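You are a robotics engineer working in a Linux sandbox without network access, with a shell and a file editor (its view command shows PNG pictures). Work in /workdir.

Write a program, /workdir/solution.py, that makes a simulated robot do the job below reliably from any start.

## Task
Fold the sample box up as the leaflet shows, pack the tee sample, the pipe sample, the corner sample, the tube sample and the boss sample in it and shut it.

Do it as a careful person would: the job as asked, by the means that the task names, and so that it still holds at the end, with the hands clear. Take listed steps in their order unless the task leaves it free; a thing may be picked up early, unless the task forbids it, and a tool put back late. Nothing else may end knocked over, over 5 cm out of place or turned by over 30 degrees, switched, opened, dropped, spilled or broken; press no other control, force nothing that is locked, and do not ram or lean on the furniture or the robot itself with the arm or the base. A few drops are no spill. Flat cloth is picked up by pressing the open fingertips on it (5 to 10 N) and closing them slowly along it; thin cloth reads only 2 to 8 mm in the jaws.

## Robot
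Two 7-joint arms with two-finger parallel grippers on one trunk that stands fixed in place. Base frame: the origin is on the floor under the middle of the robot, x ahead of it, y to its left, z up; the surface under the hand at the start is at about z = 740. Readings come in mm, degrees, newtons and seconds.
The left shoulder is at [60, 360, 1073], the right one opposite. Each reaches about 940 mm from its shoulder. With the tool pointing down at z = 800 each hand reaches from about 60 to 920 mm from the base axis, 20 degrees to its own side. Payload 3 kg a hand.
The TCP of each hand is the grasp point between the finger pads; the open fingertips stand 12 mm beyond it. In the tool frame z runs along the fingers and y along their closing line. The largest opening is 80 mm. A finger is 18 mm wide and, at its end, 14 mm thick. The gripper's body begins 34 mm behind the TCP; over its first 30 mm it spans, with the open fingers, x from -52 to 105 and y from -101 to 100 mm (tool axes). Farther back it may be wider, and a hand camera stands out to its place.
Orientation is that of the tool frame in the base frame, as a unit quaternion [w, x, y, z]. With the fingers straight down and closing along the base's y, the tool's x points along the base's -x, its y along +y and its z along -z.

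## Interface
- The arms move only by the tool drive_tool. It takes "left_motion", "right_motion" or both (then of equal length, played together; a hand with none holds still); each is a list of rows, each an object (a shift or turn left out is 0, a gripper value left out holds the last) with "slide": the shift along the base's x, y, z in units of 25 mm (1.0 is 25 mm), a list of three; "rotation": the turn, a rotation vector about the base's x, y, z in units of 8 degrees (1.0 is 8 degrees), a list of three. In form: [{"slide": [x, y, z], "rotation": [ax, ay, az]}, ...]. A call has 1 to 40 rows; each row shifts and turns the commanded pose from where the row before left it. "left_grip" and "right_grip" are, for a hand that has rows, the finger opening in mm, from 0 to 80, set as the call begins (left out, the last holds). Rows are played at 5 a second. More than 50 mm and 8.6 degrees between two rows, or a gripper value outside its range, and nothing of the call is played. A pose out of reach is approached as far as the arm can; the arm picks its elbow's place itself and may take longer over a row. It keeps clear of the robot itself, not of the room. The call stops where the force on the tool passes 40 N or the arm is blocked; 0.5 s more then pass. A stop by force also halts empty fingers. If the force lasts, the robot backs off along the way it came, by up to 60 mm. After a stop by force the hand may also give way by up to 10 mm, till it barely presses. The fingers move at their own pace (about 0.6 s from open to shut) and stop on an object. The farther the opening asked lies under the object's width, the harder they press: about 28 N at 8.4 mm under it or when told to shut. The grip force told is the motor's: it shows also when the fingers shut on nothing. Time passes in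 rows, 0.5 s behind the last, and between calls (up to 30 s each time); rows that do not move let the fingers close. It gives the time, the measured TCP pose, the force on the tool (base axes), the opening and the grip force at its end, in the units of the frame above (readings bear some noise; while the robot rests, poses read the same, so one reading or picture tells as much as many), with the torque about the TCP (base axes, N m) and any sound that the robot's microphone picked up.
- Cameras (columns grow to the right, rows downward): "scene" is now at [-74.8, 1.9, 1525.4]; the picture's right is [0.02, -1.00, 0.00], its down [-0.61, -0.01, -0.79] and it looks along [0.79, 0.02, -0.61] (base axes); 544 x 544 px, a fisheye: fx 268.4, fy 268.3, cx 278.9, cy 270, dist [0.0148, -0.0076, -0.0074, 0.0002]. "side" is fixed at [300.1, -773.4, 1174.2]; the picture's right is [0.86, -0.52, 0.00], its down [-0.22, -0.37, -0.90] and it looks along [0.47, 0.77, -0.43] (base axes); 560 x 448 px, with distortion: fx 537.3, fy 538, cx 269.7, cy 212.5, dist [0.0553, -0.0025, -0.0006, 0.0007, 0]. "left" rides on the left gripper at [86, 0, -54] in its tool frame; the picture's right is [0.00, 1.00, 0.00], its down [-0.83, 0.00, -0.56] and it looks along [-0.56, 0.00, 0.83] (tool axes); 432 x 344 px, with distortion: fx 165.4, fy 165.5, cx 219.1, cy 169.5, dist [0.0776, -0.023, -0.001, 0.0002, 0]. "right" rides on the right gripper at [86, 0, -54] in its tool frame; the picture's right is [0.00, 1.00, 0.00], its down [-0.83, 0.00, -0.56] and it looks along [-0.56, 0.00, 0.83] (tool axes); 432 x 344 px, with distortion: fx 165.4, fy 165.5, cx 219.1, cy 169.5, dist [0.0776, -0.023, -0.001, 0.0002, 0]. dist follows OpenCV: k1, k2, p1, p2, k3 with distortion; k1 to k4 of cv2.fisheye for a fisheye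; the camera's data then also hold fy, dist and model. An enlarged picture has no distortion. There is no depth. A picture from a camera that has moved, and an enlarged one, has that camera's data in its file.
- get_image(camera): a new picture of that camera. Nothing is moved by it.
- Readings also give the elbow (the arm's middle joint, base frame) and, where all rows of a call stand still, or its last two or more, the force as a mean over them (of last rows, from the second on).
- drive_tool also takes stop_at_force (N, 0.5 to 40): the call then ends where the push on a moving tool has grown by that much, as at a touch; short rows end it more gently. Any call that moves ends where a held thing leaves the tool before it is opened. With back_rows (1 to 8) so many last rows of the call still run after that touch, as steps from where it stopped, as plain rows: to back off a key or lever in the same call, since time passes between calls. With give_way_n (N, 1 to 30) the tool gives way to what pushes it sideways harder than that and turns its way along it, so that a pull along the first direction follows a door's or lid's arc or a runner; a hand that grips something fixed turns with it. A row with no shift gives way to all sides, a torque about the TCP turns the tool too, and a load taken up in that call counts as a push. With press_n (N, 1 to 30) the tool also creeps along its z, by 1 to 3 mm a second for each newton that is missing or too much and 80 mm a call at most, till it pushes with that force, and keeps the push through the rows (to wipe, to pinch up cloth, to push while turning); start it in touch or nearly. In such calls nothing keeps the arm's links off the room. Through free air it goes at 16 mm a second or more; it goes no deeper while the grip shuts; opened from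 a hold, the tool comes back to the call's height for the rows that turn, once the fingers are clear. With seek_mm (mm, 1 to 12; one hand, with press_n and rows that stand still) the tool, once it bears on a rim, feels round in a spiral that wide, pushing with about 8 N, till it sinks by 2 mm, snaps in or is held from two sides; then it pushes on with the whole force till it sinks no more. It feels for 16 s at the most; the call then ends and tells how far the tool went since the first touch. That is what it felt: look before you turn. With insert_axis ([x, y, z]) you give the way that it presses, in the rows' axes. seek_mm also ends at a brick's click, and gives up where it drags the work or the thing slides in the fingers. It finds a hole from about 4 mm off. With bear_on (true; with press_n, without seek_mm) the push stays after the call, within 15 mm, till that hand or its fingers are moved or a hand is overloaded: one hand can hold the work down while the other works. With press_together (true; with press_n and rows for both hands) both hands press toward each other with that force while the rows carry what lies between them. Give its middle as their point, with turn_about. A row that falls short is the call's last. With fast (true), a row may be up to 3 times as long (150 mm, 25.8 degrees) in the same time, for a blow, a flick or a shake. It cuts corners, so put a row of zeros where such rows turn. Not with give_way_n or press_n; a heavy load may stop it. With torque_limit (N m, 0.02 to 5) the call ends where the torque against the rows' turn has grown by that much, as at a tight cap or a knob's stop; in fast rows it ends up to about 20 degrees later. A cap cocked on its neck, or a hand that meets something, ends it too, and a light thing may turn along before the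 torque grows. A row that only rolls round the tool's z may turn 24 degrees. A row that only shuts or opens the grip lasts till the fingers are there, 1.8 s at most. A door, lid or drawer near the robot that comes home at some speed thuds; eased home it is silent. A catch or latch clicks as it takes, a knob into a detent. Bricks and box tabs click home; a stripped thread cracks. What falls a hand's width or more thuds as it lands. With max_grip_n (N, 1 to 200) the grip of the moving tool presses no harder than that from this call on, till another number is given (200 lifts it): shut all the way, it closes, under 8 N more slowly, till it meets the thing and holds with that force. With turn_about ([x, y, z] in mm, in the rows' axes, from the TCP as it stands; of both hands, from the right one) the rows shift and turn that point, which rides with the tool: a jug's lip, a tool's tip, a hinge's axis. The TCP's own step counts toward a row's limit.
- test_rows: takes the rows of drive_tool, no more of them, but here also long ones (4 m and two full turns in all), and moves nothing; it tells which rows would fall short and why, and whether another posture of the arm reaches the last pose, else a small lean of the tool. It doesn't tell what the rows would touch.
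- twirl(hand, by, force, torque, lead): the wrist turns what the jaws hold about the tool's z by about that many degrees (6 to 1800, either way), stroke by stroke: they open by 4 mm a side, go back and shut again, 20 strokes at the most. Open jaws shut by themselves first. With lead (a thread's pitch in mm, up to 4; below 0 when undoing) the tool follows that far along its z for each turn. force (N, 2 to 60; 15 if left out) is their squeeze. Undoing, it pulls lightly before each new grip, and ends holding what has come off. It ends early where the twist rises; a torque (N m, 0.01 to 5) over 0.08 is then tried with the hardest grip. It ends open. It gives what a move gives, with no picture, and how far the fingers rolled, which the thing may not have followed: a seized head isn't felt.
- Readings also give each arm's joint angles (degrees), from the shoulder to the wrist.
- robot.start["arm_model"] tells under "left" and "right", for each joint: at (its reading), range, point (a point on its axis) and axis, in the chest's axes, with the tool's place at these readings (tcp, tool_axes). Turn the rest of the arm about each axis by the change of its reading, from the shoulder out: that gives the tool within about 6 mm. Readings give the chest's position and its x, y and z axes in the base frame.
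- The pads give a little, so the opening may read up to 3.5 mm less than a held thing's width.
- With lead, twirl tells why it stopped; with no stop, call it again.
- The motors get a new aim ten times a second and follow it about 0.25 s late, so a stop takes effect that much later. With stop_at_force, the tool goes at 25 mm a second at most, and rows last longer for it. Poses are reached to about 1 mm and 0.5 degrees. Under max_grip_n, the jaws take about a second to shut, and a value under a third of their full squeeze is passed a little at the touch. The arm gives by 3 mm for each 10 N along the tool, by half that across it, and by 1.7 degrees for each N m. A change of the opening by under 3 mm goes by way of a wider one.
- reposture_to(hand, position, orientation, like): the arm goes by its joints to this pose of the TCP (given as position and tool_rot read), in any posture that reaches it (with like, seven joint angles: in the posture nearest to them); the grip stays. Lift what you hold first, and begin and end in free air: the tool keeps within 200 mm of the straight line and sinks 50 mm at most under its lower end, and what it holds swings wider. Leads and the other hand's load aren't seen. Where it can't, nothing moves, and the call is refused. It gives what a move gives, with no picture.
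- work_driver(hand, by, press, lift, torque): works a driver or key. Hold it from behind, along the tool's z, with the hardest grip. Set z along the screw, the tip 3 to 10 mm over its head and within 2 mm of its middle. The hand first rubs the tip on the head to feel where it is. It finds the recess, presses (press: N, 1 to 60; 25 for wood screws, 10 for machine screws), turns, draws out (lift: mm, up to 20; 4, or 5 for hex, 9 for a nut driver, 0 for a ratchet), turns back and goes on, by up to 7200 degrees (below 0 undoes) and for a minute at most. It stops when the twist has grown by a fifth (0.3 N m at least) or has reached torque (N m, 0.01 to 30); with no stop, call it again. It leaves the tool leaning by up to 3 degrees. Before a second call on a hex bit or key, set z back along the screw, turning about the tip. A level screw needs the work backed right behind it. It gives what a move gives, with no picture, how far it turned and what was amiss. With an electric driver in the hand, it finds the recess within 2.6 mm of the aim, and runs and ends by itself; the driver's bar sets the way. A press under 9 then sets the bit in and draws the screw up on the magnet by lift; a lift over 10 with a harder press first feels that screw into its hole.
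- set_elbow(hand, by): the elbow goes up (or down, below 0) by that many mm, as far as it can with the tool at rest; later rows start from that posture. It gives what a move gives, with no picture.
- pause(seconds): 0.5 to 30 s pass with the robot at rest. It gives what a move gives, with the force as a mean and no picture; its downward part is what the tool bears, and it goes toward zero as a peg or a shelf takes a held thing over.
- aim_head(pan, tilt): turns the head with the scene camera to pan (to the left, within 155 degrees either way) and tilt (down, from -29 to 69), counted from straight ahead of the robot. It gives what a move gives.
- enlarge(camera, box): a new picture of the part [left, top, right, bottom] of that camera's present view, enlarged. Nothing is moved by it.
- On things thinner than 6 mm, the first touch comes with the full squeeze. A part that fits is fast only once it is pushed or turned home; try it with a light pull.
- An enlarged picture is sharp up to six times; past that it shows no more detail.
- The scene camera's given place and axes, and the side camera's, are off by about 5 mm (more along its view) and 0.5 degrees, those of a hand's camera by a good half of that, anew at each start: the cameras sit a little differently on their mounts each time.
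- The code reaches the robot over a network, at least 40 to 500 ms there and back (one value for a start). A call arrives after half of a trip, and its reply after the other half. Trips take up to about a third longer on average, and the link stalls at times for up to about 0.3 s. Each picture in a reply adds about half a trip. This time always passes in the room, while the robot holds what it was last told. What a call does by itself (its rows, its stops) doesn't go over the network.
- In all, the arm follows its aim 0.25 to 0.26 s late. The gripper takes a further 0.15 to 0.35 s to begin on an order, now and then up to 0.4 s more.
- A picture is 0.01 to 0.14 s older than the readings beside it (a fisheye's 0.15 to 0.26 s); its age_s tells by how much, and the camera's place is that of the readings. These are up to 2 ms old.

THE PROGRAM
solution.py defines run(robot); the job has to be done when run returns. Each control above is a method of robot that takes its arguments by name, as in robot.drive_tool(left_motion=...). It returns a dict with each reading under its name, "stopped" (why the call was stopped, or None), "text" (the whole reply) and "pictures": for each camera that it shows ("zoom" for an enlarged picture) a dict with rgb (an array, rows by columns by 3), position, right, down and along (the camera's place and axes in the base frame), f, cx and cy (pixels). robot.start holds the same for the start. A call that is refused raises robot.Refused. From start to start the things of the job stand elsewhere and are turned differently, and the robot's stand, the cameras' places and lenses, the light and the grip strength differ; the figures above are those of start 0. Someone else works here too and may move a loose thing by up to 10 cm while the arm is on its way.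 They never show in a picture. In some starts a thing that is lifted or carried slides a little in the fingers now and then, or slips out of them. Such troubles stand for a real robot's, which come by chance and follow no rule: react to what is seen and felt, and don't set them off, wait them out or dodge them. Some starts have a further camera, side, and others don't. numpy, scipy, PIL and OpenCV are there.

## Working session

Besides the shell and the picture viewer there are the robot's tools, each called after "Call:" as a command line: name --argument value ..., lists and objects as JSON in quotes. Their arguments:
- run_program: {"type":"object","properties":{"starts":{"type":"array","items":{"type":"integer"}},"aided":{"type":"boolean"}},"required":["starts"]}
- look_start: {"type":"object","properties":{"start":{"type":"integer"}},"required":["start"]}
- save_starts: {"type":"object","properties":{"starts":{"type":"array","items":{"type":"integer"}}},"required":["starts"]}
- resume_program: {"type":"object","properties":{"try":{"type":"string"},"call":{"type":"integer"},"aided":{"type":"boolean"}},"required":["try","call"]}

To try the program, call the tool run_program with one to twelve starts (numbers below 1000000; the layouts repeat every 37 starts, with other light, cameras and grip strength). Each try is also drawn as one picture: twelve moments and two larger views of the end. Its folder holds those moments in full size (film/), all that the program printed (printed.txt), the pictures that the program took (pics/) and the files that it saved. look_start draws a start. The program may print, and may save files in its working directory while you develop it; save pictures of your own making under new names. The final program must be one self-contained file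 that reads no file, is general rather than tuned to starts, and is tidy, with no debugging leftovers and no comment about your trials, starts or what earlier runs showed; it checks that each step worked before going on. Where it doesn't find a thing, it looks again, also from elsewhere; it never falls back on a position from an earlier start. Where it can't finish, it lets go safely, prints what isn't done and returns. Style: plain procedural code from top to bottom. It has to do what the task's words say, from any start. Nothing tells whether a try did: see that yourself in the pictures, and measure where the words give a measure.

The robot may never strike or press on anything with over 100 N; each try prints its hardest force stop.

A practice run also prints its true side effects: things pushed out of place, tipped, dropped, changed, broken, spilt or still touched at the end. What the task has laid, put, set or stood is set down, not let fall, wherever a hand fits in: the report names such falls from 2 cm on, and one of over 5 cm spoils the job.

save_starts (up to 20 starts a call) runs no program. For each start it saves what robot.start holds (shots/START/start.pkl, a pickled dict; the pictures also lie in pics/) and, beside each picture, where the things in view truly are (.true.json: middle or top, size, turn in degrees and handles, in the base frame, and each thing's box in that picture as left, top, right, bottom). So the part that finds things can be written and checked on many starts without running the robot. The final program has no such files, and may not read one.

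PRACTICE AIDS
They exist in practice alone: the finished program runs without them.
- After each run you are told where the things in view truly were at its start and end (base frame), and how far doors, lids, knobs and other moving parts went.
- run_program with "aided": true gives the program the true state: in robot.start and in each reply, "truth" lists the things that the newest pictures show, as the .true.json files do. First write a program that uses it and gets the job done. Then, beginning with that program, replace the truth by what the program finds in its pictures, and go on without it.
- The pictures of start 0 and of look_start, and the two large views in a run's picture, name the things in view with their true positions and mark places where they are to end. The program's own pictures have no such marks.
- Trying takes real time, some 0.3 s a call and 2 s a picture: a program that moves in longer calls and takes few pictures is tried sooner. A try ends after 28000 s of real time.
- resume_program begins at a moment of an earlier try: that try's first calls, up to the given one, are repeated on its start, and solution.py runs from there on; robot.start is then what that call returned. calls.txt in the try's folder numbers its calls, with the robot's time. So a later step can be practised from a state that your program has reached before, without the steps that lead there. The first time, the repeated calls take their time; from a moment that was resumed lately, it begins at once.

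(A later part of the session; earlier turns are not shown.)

View /workdir/pics/s.png

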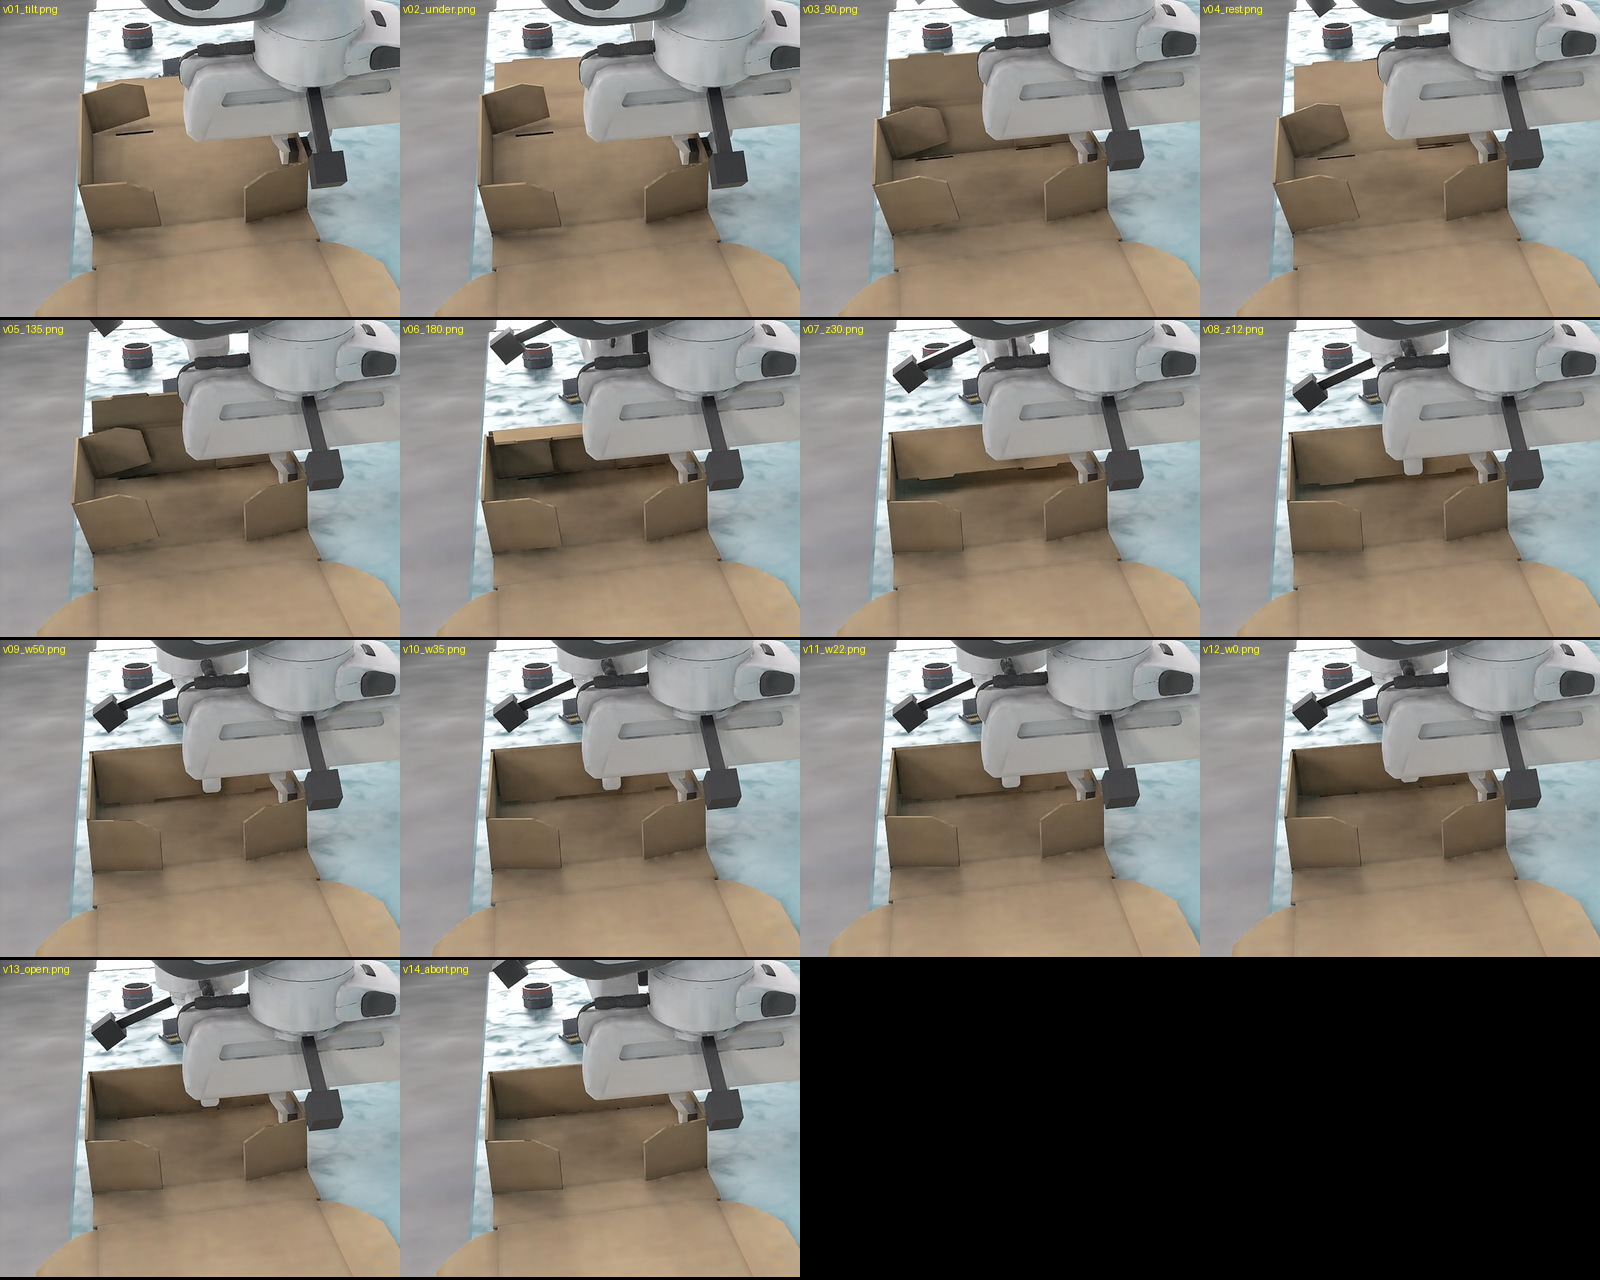

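```bash
cd /workdir && cat dev/lib.py
```

```text
import numpy as np, cv2, pickle
from scipy.spatial.transform import Rotation as Rot
from PIL import Image
np.set_printoptions(precision=1,suppress=True,linewidth=200)
class S: pass
class Abort(Exception): pass
DOWN=np.diag([1.,-1,-1])
HEADING_MID={'left':110.,'right':240.}
def rot(p):
    return Rot.from_rotvec([-p[5],p[4],0],degrees=True).as_matrix()@Rot.from_euler('z',p[3],degrees=True).as_matrix()@DOWN
def tcp(p):
    R=rot(p); return np.array(p[:3])-12*R[:,2],R
def measured(h,near=None):
    q=S.r[h+'_tool_rot']; R=Rot.from_quat([q[1],q[2],q[3],q[0]]).as_matrix()
    up=-R[:,2]; s=np.hypot(*up[:2]); l=up[:2]*np.degrees(np.arctan2(s,up[2]))/max(s,1e-9)
    x=Rot.from_rotvec([l[1],-l[0],0],degrees=True).apply(R[:,0]); hd=np.degrees(np.arctan2(x[1],x[0]))
    near=S.cmd[h][3] if near is None else near
    return np.array([*(np.array(S.r[h+'_position'])+12*R[:,2]),near+(hd-near+180)%360-180,*l])
def init(robot):
    S.robot=robot; S.r=robot.start; S.n=0; S.T={}
    S.cmd={h:measured(h,HEADING_MID[h]) for h in ('left','right')}
    S.pics=dict(robot.start.get('pictures') or {})
    note_truth(robot.start)
    if 'side' not in S.pics:
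        r=robot.get_image(camera='side'); S.pics['side']=r['pictures']['side']; note_truth(r)
def things(r):
    t=r.get('truth') or []
    return t.get('things',t) if isinstance(t,dict) else t
def note_truth(r):
    for x in things(r): S.T[x['name'].replace('sample box ','')]=x
    if 'sample box' in S.T:
        b=S.T['sample box']; S.box=np.array([b['centre'][0],b['centre'][1],(b['yaw'])%360-180.])
def turn(v,deg):
    c,s=np.cos(np.radians(deg)),np.sin(np.radians(deg)); return np.array([c*v[0]-s*v[1],s*v[0]+c*v[1]])
def B(x,y,z,hd=180,lx=0,ly=0):
    a=S.box[2]
    return np.array([*(S.box[:2]+turn((x,y),a)),740+z,hd+a,*turn((lx,ly),a)])
def toB(p): return np.array([*turn(np.array(p[:2])-S.box[:2],-S.box[2]),p[2]-740])
def vecB(f): return np.array([*turn(f,-S.box[2]),f[2]])
def nsteps(a,b,mm,deg):
    d=b-a
    ang=np.linalg.norm(d[3:])
    return max(1,int(np.ceil(max((np.linalg.norm(d[:3])+.21*np.hypot(*d[4:]))/mm,ang/deg)-1e-6)))
def go(left=None,right=None,mm=40,deg=8,lg=None,rg=None,hold=0,soft=False,**kw):
    paths={h:(p if isinstance(p,list) else [p]) for h,p in (('left',left),('right',right)) if p is not None}
    for h in paths:
        if np.linalg.norm(S.r[h+'_force'])<2.5 and np.linalg.norm((measured(h)-S.cmd[h])[:3])>3.5 and S.r[h+'_finger_force']>=0: S.cmd[h]=measured(h)
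    n=max(len(p) for p in paths.values())
    rows={h:[] for h in paths}; cur={h:S.cmd[h] for h in paths}
    for i in range(n):
        nxt={h:paths[h][min(i,len(paths[h])-1)] for h in paths}
        k=max(nsteps(cur[h],nxt[h],mm,deg) for h in paths)
        for h in paths:
            ts=[j/k for j in range(k+1)]
            if i==n-1 and max(np.linalg.norm((nxt[g]-cur[g])[:3]) for g in paths)/k>10: ts=ts[:-1]+[1-.45/k,1-.18/k,1-.05/k,1]
            q=[tcp(cur[h]+(nxt[h]-cur[h])*t) for t in ts]
            rows[h]+=[{'slide':((b[0]-a[0])/25).tolist(),'rotation':(Rot.from_matrix(b[1]@a[1].T).as_rotvec(degrees=True)/8).tolist()} for a,b in zip(q,q[1:])]
        cur=nxt
    for h in paths: rows[h]+=[{'slide':[0,0,0]}]*hold
    N=len(rows[h])
    for i in range(0,N,40):
        args={h+'_motion':rows[h][i:i+40] for h in paths}
        if lg is not None: args['left_grip']=lg
        if rg is not None: args['right_grip']=rg
        S.r=S.robot.drive_tool(**args,**kw)
        extra=[l for l in S.r['text'].split('\n') if not l.startswith(('t:','left_','right_','chest','head','stopped','stops so')) and 'joints allow' not in l]
        if extra: print('  text:',' | '.join(extra)[:400])
        if 'out of reach' in S.r['text']: raise Abort('reach')
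        if S.r['stopped']: break
    for h in paths:
        S.cmd[h]=cur[h]
        if S.r['stopped'] or 'press_n' in kw: S.cmd[h]=measured(h)
    if S.r['stopped']:
        print('  stopped:',S.r['stopped'][:90])
        for h in S.cmd:
            if h not in paths and np.linalg.norm(S.r[h+'_force'])<10 and np.linalg.norm((measured(h)-S.cmd[h])[:3])>5: S.cmd[h]=measured(h)
        if not soft: raise Abort('stopped')
    return S.r
def M(h,path,grip=None,**kw):
    return go(**{h:path,h[0]+'g':grip},**kw)
def up(h,z=90,grip=None,**kw):
    p=S.cmd[h].copy(); p[2]=740+z; M(h,p,grip,**kw)
def rep(tag='',hs='lr'):
    s=f"{tag} t={S.r['t']:.0f}"
    for h in [x for x in ('left','right') if x[0] in hs]:
        m=measured(h)
        s+=f" | {h[0]} {toB(m)} F {vecB(S.r[h+'_force'])} e {vecB((m-S.cmd[h])[:3])} w {S.r[h+'_gripper_width']}"
    print(s)
def project(pic,X):
    X=np.atleast_2d(X)-pic['position']; x=X@pic['right']; y=X@pic['down']; z=X@pic['along']
    d=pic.get('dist'); 
    if pic.get('model')=='fisheye':
        r=np.hypot(x,y); t=np.arctan2(r,z); td=t*(1+d[0]*t**2+d[1]*t**4+d[2]*t**6+d[3]*t**8); a=x*td/np.maximum(r,1e-9); b=y*td/np.maximum(r,1e-9)
    else:
        a=x/z; b=y/z
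        if d is not None:
            r2=a*a+b*b; k=1+d[0]*r2+d[1]*r2**2+d[4]*r2**3
            a,b=a*k+2*d[2]*a*b+d[3]*(r2+2*a*a),b*k+d[2]*(r2+2*b*b)+2*d[3]*a*b
    return np.column_stack([pic['f']*a+pic['cx'],pic.get('fy',pic['f'])*b+pic['cy']])
def zoom(cam,pts,name=None):
    uv=project(S.pics[cam],np.array(pts))
    h,w={'side':(448,560),'scene':(544,544)}[cam]
    box=[int(max(0,uv[:,0].min())),int(max(0,uv[:,1].min())),int(min(w,uv[:,0].max())),int(min(h,uv[:,1].max()))]
    r=S.robot.enlarge(camera=cam,box=box)
    if name: Image.fromarray(r['pictures']['zoom']['rgb']).save(name+'.png')
    return r
def look(tag,cam='side',lim=(-130,130,-190,190,0,130),update=False):
    S.n+=1
    r=zoom(cam,[B(u,v,z)[:3] for u in lim[:2] for v in lim[2:4] for z in lim[4:]],f'v{S.n:02d}_{tag}')
    t=things(r)
    print(f'  [{S.n} {tag}]',' '.join(f"{''.join(w[0] for w in x['name'].split()[2:])}={x['now']:.0f}" for x in sorted(t,key=lambda x:x['name']) if 'now' in x),*[f"box {toB(x['centre'])} yaw {x['yaw']%360-180-S.box[2]:.0f} tilt {x['tilt']}" for x in t if x['name']=='sample box'])
    if update: note_truth(r)
    return r
_log=[]
def print(*a):
    _log.append(' '.join(str(x) for x in a))
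    open('log.txt','w').write('\n'.join(_log)+'\n')
def run(robot):
    init(robot)
    try: main()
    except Abort as e: print('ABORT',e); look('abort')
sin=lambda a: np.sin(np.radians(a))
cos=lambda a: np.cos(np.radians(a))
def test(h,path):
    cur=S.cmd[h]; rows=[]
    for p in path:
        k=int(np.ceil(abs(p[3]-cur[3])/90+1e-6)); q=[tcp(cur+(p-cur)*j/k) for j in range(k+1)]; cur=p
        rows+=[{'slide':((b[0]-a[0])/25).tolist(),'rotation':(Rot.from_matrix(b[1]@a[1].T).as_rotvec(degrees=True)/8).tolist()} for a,b in zip(q,q[1:])]
    return S.robot.test_rows(**{h+'_motion':rows})
```

```bash
cd /workdir && cat dev/steps.py && cat dev/e7.py && cat dev/e9.py && cat mk.sh last.sh && ls runs | tail -8
```

```text
def low(lx,ly,hd):
    "how far the lowest corner of the shut fingertips lies under their middle"
    a,b=turn((lx,ly),-hd)
    return 7*abs(sin(a))+12*abs(sin(b))
def hover(h,x,y,hd,lx,ly,grip=0,z0=3):
    z=z0+.3+low(lx,ly,hd)
    M(h,[B(x,y,90,hd,lx,ly)],grip)
    M(h,[B(x,y,z+3,hd,lx,ly)],hold=1)
def bear(h,force=24):
    p=S.cmd[h].copy(); p[2]-=5
    M(h,p,mm=1); p=p.copy(); p[2]-=force/2.2-2
    M(h,p,mm=2,hold=2); rep('hold',h[0])
def press(h,x,y,hd,lx,ly,force=24,grip=0,z0=3):
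    hover(h,x,y,hd,lx,ly,grip,z0); bear(h,force)
def pushing(th,L,d,beta,w=9,lead=0):
    "tip middle (out, up from the hinge) of a finger leaning out by beta that holds a panel at th"
    t=np.array([cos(th),sin(th)]); n=np.array([sin(th),-cos(th)]); a=np.array([sin(beta),cos(beta)]); e=np.array([-cos(beta),sin(beta)])
    if th+beta<90: return L*t+1.5*n-d*a-(w-lead)*e
    c=(L-d)*t+(1.5-lead)*n
    return c-w*e+n*max(0,2*w*(n@e))
def drag(goal,force=12):
    h='right'
    for _ in range(5):
        d=np.array(goal)-S.box[:2]
        if abs(d[0])<8: return
        hover(h,0,0,180-S.box[2]+360*(S.box[2]>90),0,0)
        M(h,S.cmd[h],hold=5,press_n=force,soft=True)
        p=S.cmd[h].copy(); p[:2]+=d
        M(h,p,mm=4,press_n=force,soft=True); rep('drag','r'); up(h,60,hold=1); S.cmd[h]=measured(h); print(state(True))
def hold_base(s):
    if s>0: hover('left',-38,30,180,-9,12)
    else: hover('right',38,-25,min(360,380-S.box[2]),9,-12)
def fold_over(s,a0,d0,end=148):
    h,g=('right','left')[::s]; L=51.5; y=-5*s
    def A(th,lead=1.5,back=0):
        beta=np.interp(th,[70,140],[18,32]); u,z=pushing(th,L,np.interp(th,[30,60] if a0 else [0,30],[d0,11]),beta,9,lead)
        return B(s*(91.5+u+back),y,1.5+z,180,s*beta,-8*s)
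    p=A(a0,0,8); p[2]=785
    M(h,[p,A(a0,0,8)],0,hold=1)
    if a0==0: bear(g,28)
    M(h,[A(a0,0)]+[A(t) for t in range(a0+4,91,5)],mm=8); rep('90'); look('90')
    M(h,[A(t) for t in list(range(95,end,5))+[end]],mm=14,hold=25); rep('over'); look('over')
    M(h,[A(t,0) for t in range(end,89,-10)]+[A(80,0,10),B(s*130,y,80,180,s*12,-8*s)],mm=15)
    print(S.r['left_joint angles'],S.r['right_joint angles'])
def park(h):
    k=1 if h=='left' else -1
    p=S.cmd[h].copy(); p[2]=840; M(h,[p,np.array([S.box[0],S.box[1]+k*330,900,180-k*90,0,0])])
def friction_lift(s=1,y=10):
    h='right'; L=51.5
    def Q(u,z,ly=-14): return B(s*(91.5+u+12.5),y,z+low(0,ly,270),270,0,ly)
    M(h,[Q(L+7,100),Q(L+4,3.5)],0,hold=1)
    M(h,Q(L+4,3.5),hold=8,press_n=4,soft=True); rep('table',h[0]); z=toB(measured(h))[2]-low(0,-14,270)
    S.cmd[h]=Q(L+4,z)
    bear('left',30)
    M(h,[Q(L-4,z)],mm=1,press_n=4,hold=1); rep('push'); S.cmd[h]=Q(L-4,-2)
    F=s*vecB(S.r['right_force'])[0]; o=4+np.clip((10-F)/2.2,0,4)
    def A(a): return Q(L*cos(a)+1.5*sin(a)-np.interp(a,[16,44],[o,3]),L*sin(a)-1)
    M(h,[Q(L-o,-2)]*2+[A(t) for t in (6,13,20,26,32,38,44,50,55)],mm=10); rep('lift')
    M(h,[Q(L+6,45),Q(L+8,70)],hold=1); look('stage1'); S.cmd[h]=measured(h)
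def park_left():
    up('left',110); M('left',B(-30,220,150,90,0,10))
def move_blank(s,goal,y=-55):
    h='right'
    M(h,[B(s*96,y,100,270),B(s*96,y,32,270)],60,mm=25)
    M(h,B(s*93,y,32,270),0,hold=5); rep('pinched','r')
    a=S.box.copy(); goal=np.array(goal,float); path=[]
    for k in np.linspace(0,1,12)[1:]:
        S.box=a+(goal-a)*k; path.append(B(s*93,y,32+(k<1),270))
    M(h,path,mm=15,deg=4,hold=2); rep('moved','r')
    M(h,B(s*93,y,32,270),40,hold=3); up(h,100); look('moved',update=True)
def twist_ear(h,s,e,end=145):
    "s: sign of x, e: sign of y"
    def Q(a,z=33,r=42):
        hd=90*e+s*e*a
        return B(s*92.5+r*cos(hd),e*78.2+r*sin(hd),z,hd+{(1,-1):360,(-1,-1):180,(1,1):0,(-1,1):0}[s,e])
    M(h,[Q(0,100)],50); M(h,Q(0),mm=25)
    M(h,Q(0),0,hold=4); rep('ear',h[0])
    M(h,[Q(a) for a in list(range(5,end,5))+[end]],hold=2); rep('twist',h[0]); print('   torque',S.r[h+'_wrist_torque']); look('twist')
    M(h,[Q(a) for a in range(end-10,84,-10)]+[Q(85)])
    M(h,Q(85),30,hold=3); up(h,100); print(state(True))
def state(update=False):
    r=zoom('side',[B(u,v,z)[:3] for u in (-140,140) for v in (-150,150) for z in (0,60)])
    t={x['name'].replace('sample box ',''):x for x in things(r)}
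    b=t.get('sample box')
    s=' '.join(f"{''.join(w[0] for w in k.split())}={x['now']:.0f}" for k,x in sorted(t.items()) if abs(x.get('now',0))>1)
    if b: s+=f" box {toB(b['centre'])[:2]} {(b['yaw']-S.box[2])%360-180:.0f}"
    if update: note_truth(r)
    return s
def tilted(p,a,y0=-81.5):
    "box-frame pose p=(x,y,z,hd,lx,ly) with the front end raised by a about the line y=y0"
    y,z=turn((p[1]-y0,p[2]),a)
    return B(p[0],y0+y,z,p[3],p[4],p[5]-a)
def front_wall():
    G=(92,-45,30,270,0,-12)
    M('right',[B(95,-45,100,270,0,-12),B(95,*G[1:])],50,mm=25)
    M('right',B(*G),0,hold=4); rep('pinched','r')
    M('right',tilted(G,10),mm=4,deg=2,hold=1); look('tilt')
    def A(th,tilt=0,lead=1.5,x=77,beta=15,grip=0,d=12):
        hy,hz=turn((163,1.5),tilt); u,z=pushing(th,107,d,beta,12.5+grip/2,lead)
        return B(x,hy-81.5+u,hz+z,180,0,beta)
    p=A(10,10,-8); p[2]=840
    M('left',[p,A(10,10,-8)],0,hold=1)
    M('left',[A(t,10,2) for t in (10,13,16,20,25,30)],mm=4); rep('under'); look('under')
    Gd=(92,-45,27,270,0,-12)
    go(left=[A(30+(10-t)*1.5,t) for t in (8,6,4,2,0,0)],right=[tilted(G,t) for t in (8,6,4,2,0)]+[B(*Gd)],mm=8); rep('down')
    M('left',[A(t,x=np.interp(t,[50,80],[77,40])) for t in range(50,91,5)],mm=10,hold=15); rep('90'); look('90')
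    M('left',[A(t,0,0,40) for t in range(80,44,-10)]+[A(45,0,-15,40)],mm=15,hold=1); look('rest')
def roll_over():
    W=70; x=25
    def A(th,lead=1.5):
        u,z=pushing(th,107,12,8,12.5+W/2,lead); return B(x,81.5+u,1.5+z,180,0,8)
    def C(ps):
        beta=np.interp(ps,[130,180],[8,0]); a=(ps+90)/2; u,z=pushing(ps,49.2,12,beta,6.25,1.5)
        return B(x,81.5+6.7*cos(a)+u+(W/2+6.25)*cos(beta),52.6+6.7*sin(a)+z-(W/2+6.25)*sin(beta),180,0,beta)
    p=A(45,-15); q=p.copy(); q[:2]+=turn((0,10),S.box[2])
    M('left',q,mm=15); M('left',p,W,hold=3)
    M('left',[A(t) for t in range(45,91,5)],mm=12); rep('90')
    M('left',[C(t) for t in range(95,136,5)],mm=10); rep('135'); look('135')
    M('left',[C(t) for t in range(140,181,5)],mm=10); rep('180'); look('180')
    M('left',[B(x,80,45,180),B(x,80,30,180)],mm=5); rep('z30'); look('z30')
    M('left',[B(x,79,12,180)],mm=4); rep('z12'); look('z12')
    for w in (50,35,22,0):
        M('left',B(x,78.5,12,180),w,hold=3); rep(f'w{w}'); look(f'w{w}')
    M('left',B(x,78.5,12,180),30,hold=3); look('open'); up('left',110)
    M('right',B(92,-45,30,270,0,-12),30,hold=3); up('right',150); look('done')
def main():
    edge=352
    if S.r['t']<1: drag((edge+113,S.box[1]-30))
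    hold_base(-1); M('left',B(-160,120,120,180,-12,8)); fold_over(-1,0,22); park('left'); up('right',100); print(state(True))
    move_blank(-1,(edge+110,-220,0))
    M('right',B(170,-60,120,270))
    hold_base(1); friction_lift(); fold_over(1,20,7); park('left'); print(state(True))
    M('right',B(0,-120,110,270))
    press('left',0,170,90,0,18,force=20)
    twist_ear('right',1,-1)
    twist_ear('right',-1,-1)
    up('left',120)
    press('right',0,-180,270,0,-15,force=20)
    twist_ear('left',1,1)
    twist_ear('left',-1,1)
    up('right',120); look('end')
def main():
    S.box=np.array([461.,-222,0]); S.cmd['left'][3]=measured('left',0)[3]
    M('left',B(0,220,140,180))
    front_wall(); roll_over()
#!/bin/bash
cd /workdir; cat dev/lib.py dev/steps.py dev/$1.py > solution.py
#!/bin/bash
# last.sh [cols] [width] : log and contact sheet of the newest run
d=$(ls -dt /workdir/runs/* | head -1); cat $d/log.txt; python3 /workdir/sheet.py 'v*.png' ${1:-4} ${2:-400} $d
024_start10
025_start10
026_start10
027_start10
028_start10
029_start10
030_start10
031_start10
```

```bash
cd /workdir && cat runs/031_start10/log.txt; cat runs/031_start10/calls.txt | tail -50; ls runs/031_start10; cat runs/030_start10/log.txt
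```

```text
pinched t=254 | r [ 90.7 -46.4  29.9] F [-0.5  0.2  0.6] e [-1.3 -1.4 -0.1] w 2.6
  [1 tilt] bw=8 fw=1 iw=-0 lbe=76 lfe=77 llw=0 ls=90 rbe=77 wt=-0 box [-1. -8. 16.] yaw 0 tilt 10
under t=263 | l [ 75.9 179.4  67.7] F [-0.7  3.9  0.7] e [-1.1  0.2  0. ] w 0.0 | r [ 90.2 -52.3  37.4] F [ 0.3 -4.7  0.1] e [-1.8 -1.5  1.6] w 2.6
  [2 under] bw=8 fw=10 iw=6 lbe=76 lfe=77 llw=0 ls=90 rbe=77 wt=7 box [-1. -9. 16.] yaw 0 tilt 9
down t=265 | l [ 75.  166.5  61.3] F [-0.3  2.7 -1. ] e [-2.   0.8 -0.4] w 0.0 | r [ 90.6 -46.6  29.7] F [ 0.4 -2.8  8. ] e [-1.4 -1.6  2.7] w 2.7
90 t=272 | l [39.1 94.2 93.1] F [0.5 0.6 0.5] e [-0.9  0.6 -0.2] w 0.0 | r [ 90.4 -45.6  29.6] F [-2.8 -3.2  9.4] e [-1.6 -0.6  2.6] w 2.7
  [3 90] bw=0 fw=81 iw=5 lbe=76 lfe=89 ls=90 rbe=76 rfe=87 wt=9 box [-2. -8.  1.] yaw 1 tilt 0
  [4 rest] bw=0 fw=42 iw=1 lbe=76 lfe=86 ls=90 rbe=76 rfe=76 wt=4 box [-1. -6.  1.] yaw 0 tilt 0
90 t=283 | l [ 23.4 129.4  89.5] F [-0.7  2.   1.9] e [-1.6  0.9 -0.4] w 69.3 | r [ 90.8 -45.4  29.6] F [ 0.3 -0.2  4.3] e [-1.2 -0.4  2.6] w 2.5
135 t=286 | l [24.1 99.6 81.6] F [0.1 2.  4.3] e [-0.9 -0.1  2.5] w 69.2 | r [ 90.8 -45.4  29.5] F [ 0.4 -1.4  6.4] e [-1.2 -0.4  2.5] w 2.5
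  [5 135] bw=0 fw=91 iw=13 lbe=76 lfe=90 ls=90 rbe=76 rfe=94 wt=24 box [-1. -6.  1.] yaw 0 tilt 0
180 t=289 | l [23.6 86.5 59.9] F [-1.1 -0.6  4.8] e [-1.4 -0.6  2.6] w 69.7 | r [ 90.8 -45.3  29.5] F [-1.1 -1.4  8.4] e [-1.2 -0.3  2.5] w 2.5
  [6 180] bw=0 fw=87 iw=14 lbe=76 lfe=89 ls=90 rfe=98 rs=85 wt=73 box [-1. -6.  1.] yaw 0 tilt 0
z30 t=291 | l [23.7 78.8 33. ] F [-0.5 -0.9  4.9] e [-1.3 -1.2  3. ] w 69.7 | r [ 90.7 -45.2  29.5] F [ 0.  -0.5  4.6] e [-1.3 -0.2  2.5] w 2.5
  [7 z30] bw=0 fw=90 iw=30 lbe=76 lfe=90 ls=90 rfe=90 rs=90 wt=98 box [-1. -6.  1.] yaw 0 tilt 0
z12 t=294 | l [22.2 77.4 14.6] F [ 0.3 -2.8  3.1] e [-2.8 -1.6  2.6] w 69.9 | r [ 90.7 -45.2  29.5] F [-1.3  0.3  9. ] e [-1.3 -0.2  2.5] w 2.5
  [8 z12] bw=0 fw=90 iw=49 lbe=76 lfe=90 ls=90 rfe=90 rs=90 wt=98 box [-1. -6.  1.] yaw 0 tilt 0
w50 t=296 | l [21.8 78.1 13.1] F [-0.2 -4.1  0.8] e [-3.2 -0.4  1.1] w 50.5 | r [ 90.6 -44.1  29.5] F [-2.3  2.9  9.9] e [-1.4  0.9  2.5] w 2.5
  [9 w50] bw=0 fw=90 iw=61 lbe=76 lfe=90 ls=90 rfe=90 rs=90 wt=97 box [-1. -5.  1.] yaw 0 tilt 0
w35 t=299 | l [22.7 75.8 13.8] F [ 0.7 -7.   2.4] e [-2.3 -2.7  1.8] w 36.5 | r [ 90.3 -42.2  29.3] F [-0.9  6.1 10.1] e [-1.7  2.8  2.3] w 2.5
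  [10 w35] bw=0 fw=89 iw=64 lbe=76 lfe=90 ls=90 rfe=90 rs=90 wt=96 box [-1. -2.  1.] yaw -1 tilt 0
w22 t=301 | l [22.3 73.5 14.5] F [  1.7 -13.6   1.6] e [-2.7 -5.   2.5] w 24.5 | r [ 89.8 -40.   29.4] F [-1.5 13.3  6.6] e [-2.2  5.   2.4] w 2.4
  [11 w22] bw=0 fw=89 iw=65 lbe=76 lfe=90 ls=90 rfe=90 rs=90 wt=95 box [-1.  2.  1.] yaw -2 tilt 0
w0 t=303 | l [22.3 76.9 16.1] F [ 0.8 -5.   5.6] e [-2.7 -1.6  4.1] w 8.8 | r [ 90.8 -42.   29.5] F [1.3 8.3 4.4] e [-1.2  3.   2.5] w 2.5
  [12 w0] bw=0 fw=90 iw=108 lbe=76 lfe=90 ls=90 rfe=90 rs=88 wt=73 box [ 0. -1.  1.] yaw -1 tilt 0
  [13 open] bw=0 fw=90 iw=102 lbe=76 lfe=90 ls=90 rfe=90 rs=89 wt=77 box [-1. -6.  1.] yaw 0 tilt 0
  text: left hand out of reach, approached as far as the arm can: row 3 (row 3: the arm would meet the other arm; short by 13.0 mm and 0.0 degrees)
ABORT reach
  [14 abort] bw=0 fw=90 iw=101 lbe=76 lfe=90 ls=90 rfe=90 rs=89 wt=78 box [-1. -6.  1.] yaw 0 tilt 0
87 218.1 s drive_tool
88 218.3 s enlarge
89 222.0 s drive_tool
90 223.9 s drive_tool
91 226.2 s drive_tool
92 233.2 s drive_tool
93 233.4 s enlarge
94 237.0 s drive_tool
95 238.8 s drive_tool
96 240.5 s drive_tool
97 240.8 s enlarge
98 243.0 s drive_tool
99 243.3 s enlarge
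100 243.6 s get_image
101 248.9 s drive_tool
102 252.3 s drive_tool
103 254.0 s drive_tool
104 256.1 s drive_tool
105 256.4 s enlarge
106 259.2 s drive_tool
107 263.0 s drive_tool
108 263.2 s enlarge
109 265.4 s drive_tool
110 272.2 s drive_tool
111 272.4 s enlarge
112 276.2 s drive_tool
113 276.4 s enlarge
114 278.8 s drive_tool
115 280.3 s drive_tool
116 283.3 s drive_tool
117 285.9 s drive_tool
118 286.2 s enlarge
119 288.9 s drive_tool
120 289.2 s enlarge
121 291.4 s drive_tool
122 291.6 s enlarge
123 293.6 s drive_tool
124 293.9 s enlarge
125 296.1 s drive_tool
126 296.4 s enlarge
127 298.6 s drive_tool
128 298.8 s enlarge
129 301.0 s drive_tool
130 301.2 s enlarge
131 303.4 s drive_tool
132 303.7 s enlarge
133 307.1 s drive_tool
134 307.3 s enlarge
135 308.9 s drive_tool
136 309.2 s enlarge
calls.txt
film
film.png
log.txt
pics
printed.txt
solution.py
v01_tilt.png
v02_under.png
v03_90.png
v04_rest.png
v05_135.png
v06_180.png
v07_z30.png
v08_z12.png
v09_w50.png
v10_w35.png
v11_w22.png
v12_w0.png
v13_open.png
v14_abort.png
drag t=13 | r [-111.9  -27.1    3.2] F [ 3.7 -0.   9.6] e [0. 0. 0.] w 0.0
 box [-99.8 -20.5] 5
drag t=23 | r [-11.   -3.6   3.3] F [ 4.7  1.  12.2] e [0. 0. 0.] w 0.0
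 box [-10.3  -1.8] 1
hold t=43 | r [ 37.8 -26.1   4.7] F [-10.8  -1.1  26.8] e [-0.2 -1.1 10.5] w 0.0
90 t=48 | l [-100.6    4.6   40. ] F [-3.9  2.   0.2] e [-0.  -0.4  1.3] w 0.0 | r [ 40.  -26.1   4.4] F [-4.1  1.2 24.1] e [ 2.  -1.1 10.2] w 0.0
  [1 90] bw=0 fw=0 lbe=0 lfe=0 ls=0 rbe=0 rfe=-0 rs=88 wt=0 box [ 2.  -0.3  1. ] yaw 0 tilt 0
over t=57 | l [-66.1   4.4  24.2] F [-3.8  2.   7.3] e [-1.3 -0.6  6. ] w 0.0 | r [ 40.3 -26.2   4.4] F [-3.7  1.1 24.2] e [ 2.3 -1.2 10.2] w 0.0
  [2 over] bw=0 fw=0 lbe=0 lfe=0 ls=0 rbe=-14 rfe=-14 rs=141 wt=0 box [ 2.  -0.3  1. ] yaw 0 tilt 0
[76.1, 32.8, -11.3, 114.9, -8.8, 21.8, 82.9] [-28.2, 36.0, 36.2, 133.9, -20.9, 26.9, -164.4]
rs=82 box [ 1.  -0.1] 0
pinched t=74 | r [-93.2 -56.   31.9] F [ 0.3 -0.5  0.3] e [-0.2 -1.  -0.1] w 2.6
moved t=77 | r [-91.9 -56.3  32.8] F [-0.4  0.  -0.7] e [ 1.1 -1.3  0.8] w 2.6
  [3 moved] bw=-0 fw=0 lbe=0 l=0 rbe=-1 rfe=-1 rlw=0 rs=82 wt=0 box [-1.  0.  2.] yaw 0 tilt 0
table t=96 | r [159.7   9.4   2.4] F [ 0.4 -2.   3.9] e [0. 0. 0.] w 0.0
hold t=100 | l [-38.4  29.4   4.7] F [-4.8  4.3 18.8] e [-0.4 -0.6 11.5] w 0.0
push t=102 | l [-38.3  29.3   4.7] F [-5.5  4.7 19. ] e [-0.3 -0.7 11.5] w 0.0 | r [155.5  10.1   2.1] F [7.5 0.5 3.2] e [0. 0. 0.] w 0.0
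lift t=105 | l [-38.6  28.9   4.7] F [-4.   2.9 17.6] e [-0.6 -1.1 11.5] w 0.0 | r [131.9  10.7  43.7] F [ 0.5 -1.2 -0.2] e [0.2 0.7 0.8] w 0.0
  [4 stage1] bw=0 fw=0 iw=-0 lbe=0 lfe=0 ls=20 rfe=-1 rs=82 wt=0 box [ 0. -1.  1.] yaw 0 tilt 0
90 t=116 | l [-38.1  28.6   4.9] F [-4.5  3.1 18. ] e [-0.1 -1.4 11.7] w 0.0 | r [102.8  -4.6  38.8] F [ 3.6 -0.1 -0.4] e [2.3 0.4 0.2] w 0.0
  [5 90] bw=0 fw=0 iw=-0 lbe=0 lfe=0 ls=88 rfe=-1 rs=82 wt=0 box [ 0. -1.  1.] yaw 0 tilt 0
over t=124 | l [-38.1  28.3   4.9] F [-3.1  2.6 18.7] e [-0.1 -1.7 11.7] w 0.0 | r [67.9 -5.3 21.7] F [ 2.7  0.3 10.2] e [ 3.1 -0.3  3.5] w 0.0
  [6 over] bw=0 fw=0 iw=-0 lbe=-21 lfe=-21 ls=144 rfe=-1 rs=82 wt=0 box [ 0. -2.  1.] yaw 0 tilt 0
[63.1, 44.1, -5.3, 110.4, 10.6, 10.8, 49.3] [-17.8, 30.3, 29.9, 119.2, -6.5, 44.8, 14.8]
lbe=-8 lfe=-8 ls=84 rs=82 box [ 0. -1.] 0
hold t=145 | l [ -0.7 170.7   5.7] F [-6.2  4.8 19.8] e [-0.7  0.7  9.3] w 0.0
ear t=152 | r [  93.7 -119.9   32.9] F [-1.1  2.1  0.3] e [ 1.2  0.3 -0.1] w 2.3
twist t=159 | r [ 69.2 -44.2  33.8] F [ 1.1 -3.3 -0.2] e [ 0.8 -0.4  0.8] w 2.4
   torque [0.02, -0.05, 0.01]
  [7 twist] bw=-1 fw=0 iw=0 lbe=145 lfe=-8 ls=90 rfe=-1 rs=82 wt=-0 box [ 2. -1.  2.] yaw 0 tilt 0
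lbe=78 lfe=-8 ls=84 box [ 2. -1.] 0
ear t=175 | r [ -93.9 -119.9   33.1] F [1.8 0.3 0.1] e [-1.4  0.3  0.1] w 2.1
twist t=182 | r [-68.2 -43.2  33.7] F [1.8 2.8 0.3] e [0.2 0.6 0.7] w 2.1
   torque [0.1, -0.11, -0.01]
  [8 twist] bw=-0 fw=0 iw=0 lbe=78 lfe=-8 rbe=145 rfe=-1 rs=90 wt=-0 box [-1.  0.  2.] yaw 0 tilt 0
lbe=78 lfe=-8 rbe=78 rs=82 box [-1.  0.] 0
hold t=201 | r [   0.5 -179.6    5.2] F [-4.3  5.2 26.6] e [0.5 0.4 9.2] w 0.0
ear t=208 | l [ 91.1 120.6  34.1] F [ 2.7  0.2 -0.1] e [-1.4  0.4  1.1] w 2.3
twist t=214 | l [67.4 42.9 34. ] F [-1.3 -1.5 -0.1] e [-1.1 -0.9  1. ] w 2.3
   torque [-0.07, 0.04, -0.03]
  [9 twist] bw=-0 fw=0 lbe=78 lfe=145 llw=0 ls=90 l=0 rbe=78 rlw=0 box [0. 0. 2.] yaw 0 tilt 0
lbe=77 lfe=78 rbe=78 box [0. 0.] 0
ear t=231 | l [-92.5 119.7  34. ] F [ 2.   0.2 -0.1] e [ 0.  -0.5  1. ] w 2.4
twist t=238 | l [-69.   44.2  34.4] F [2.1 3.  1.8] e [-0.5  0.4  1.4] w 2.4
   torque [0.06, -0.05, -0.09]
  [10 twist] bw=-0 fw=0 lbe=77 llw=0 l=0 rbe=77 rfe=146 rlw=0 rs=89 box [0. 0. 1.] yaw 0 tilt 0
lbe=77 rbe=77 rfe=78 box [0. 0.] 0
  [11 end] bw=-0 fw=0 iw=0 lbe=77 lfe=78 l=0 rfe=78 rs=83 wt=-0 box [-1.  0.  2.] yaw 0 tilt 0
```

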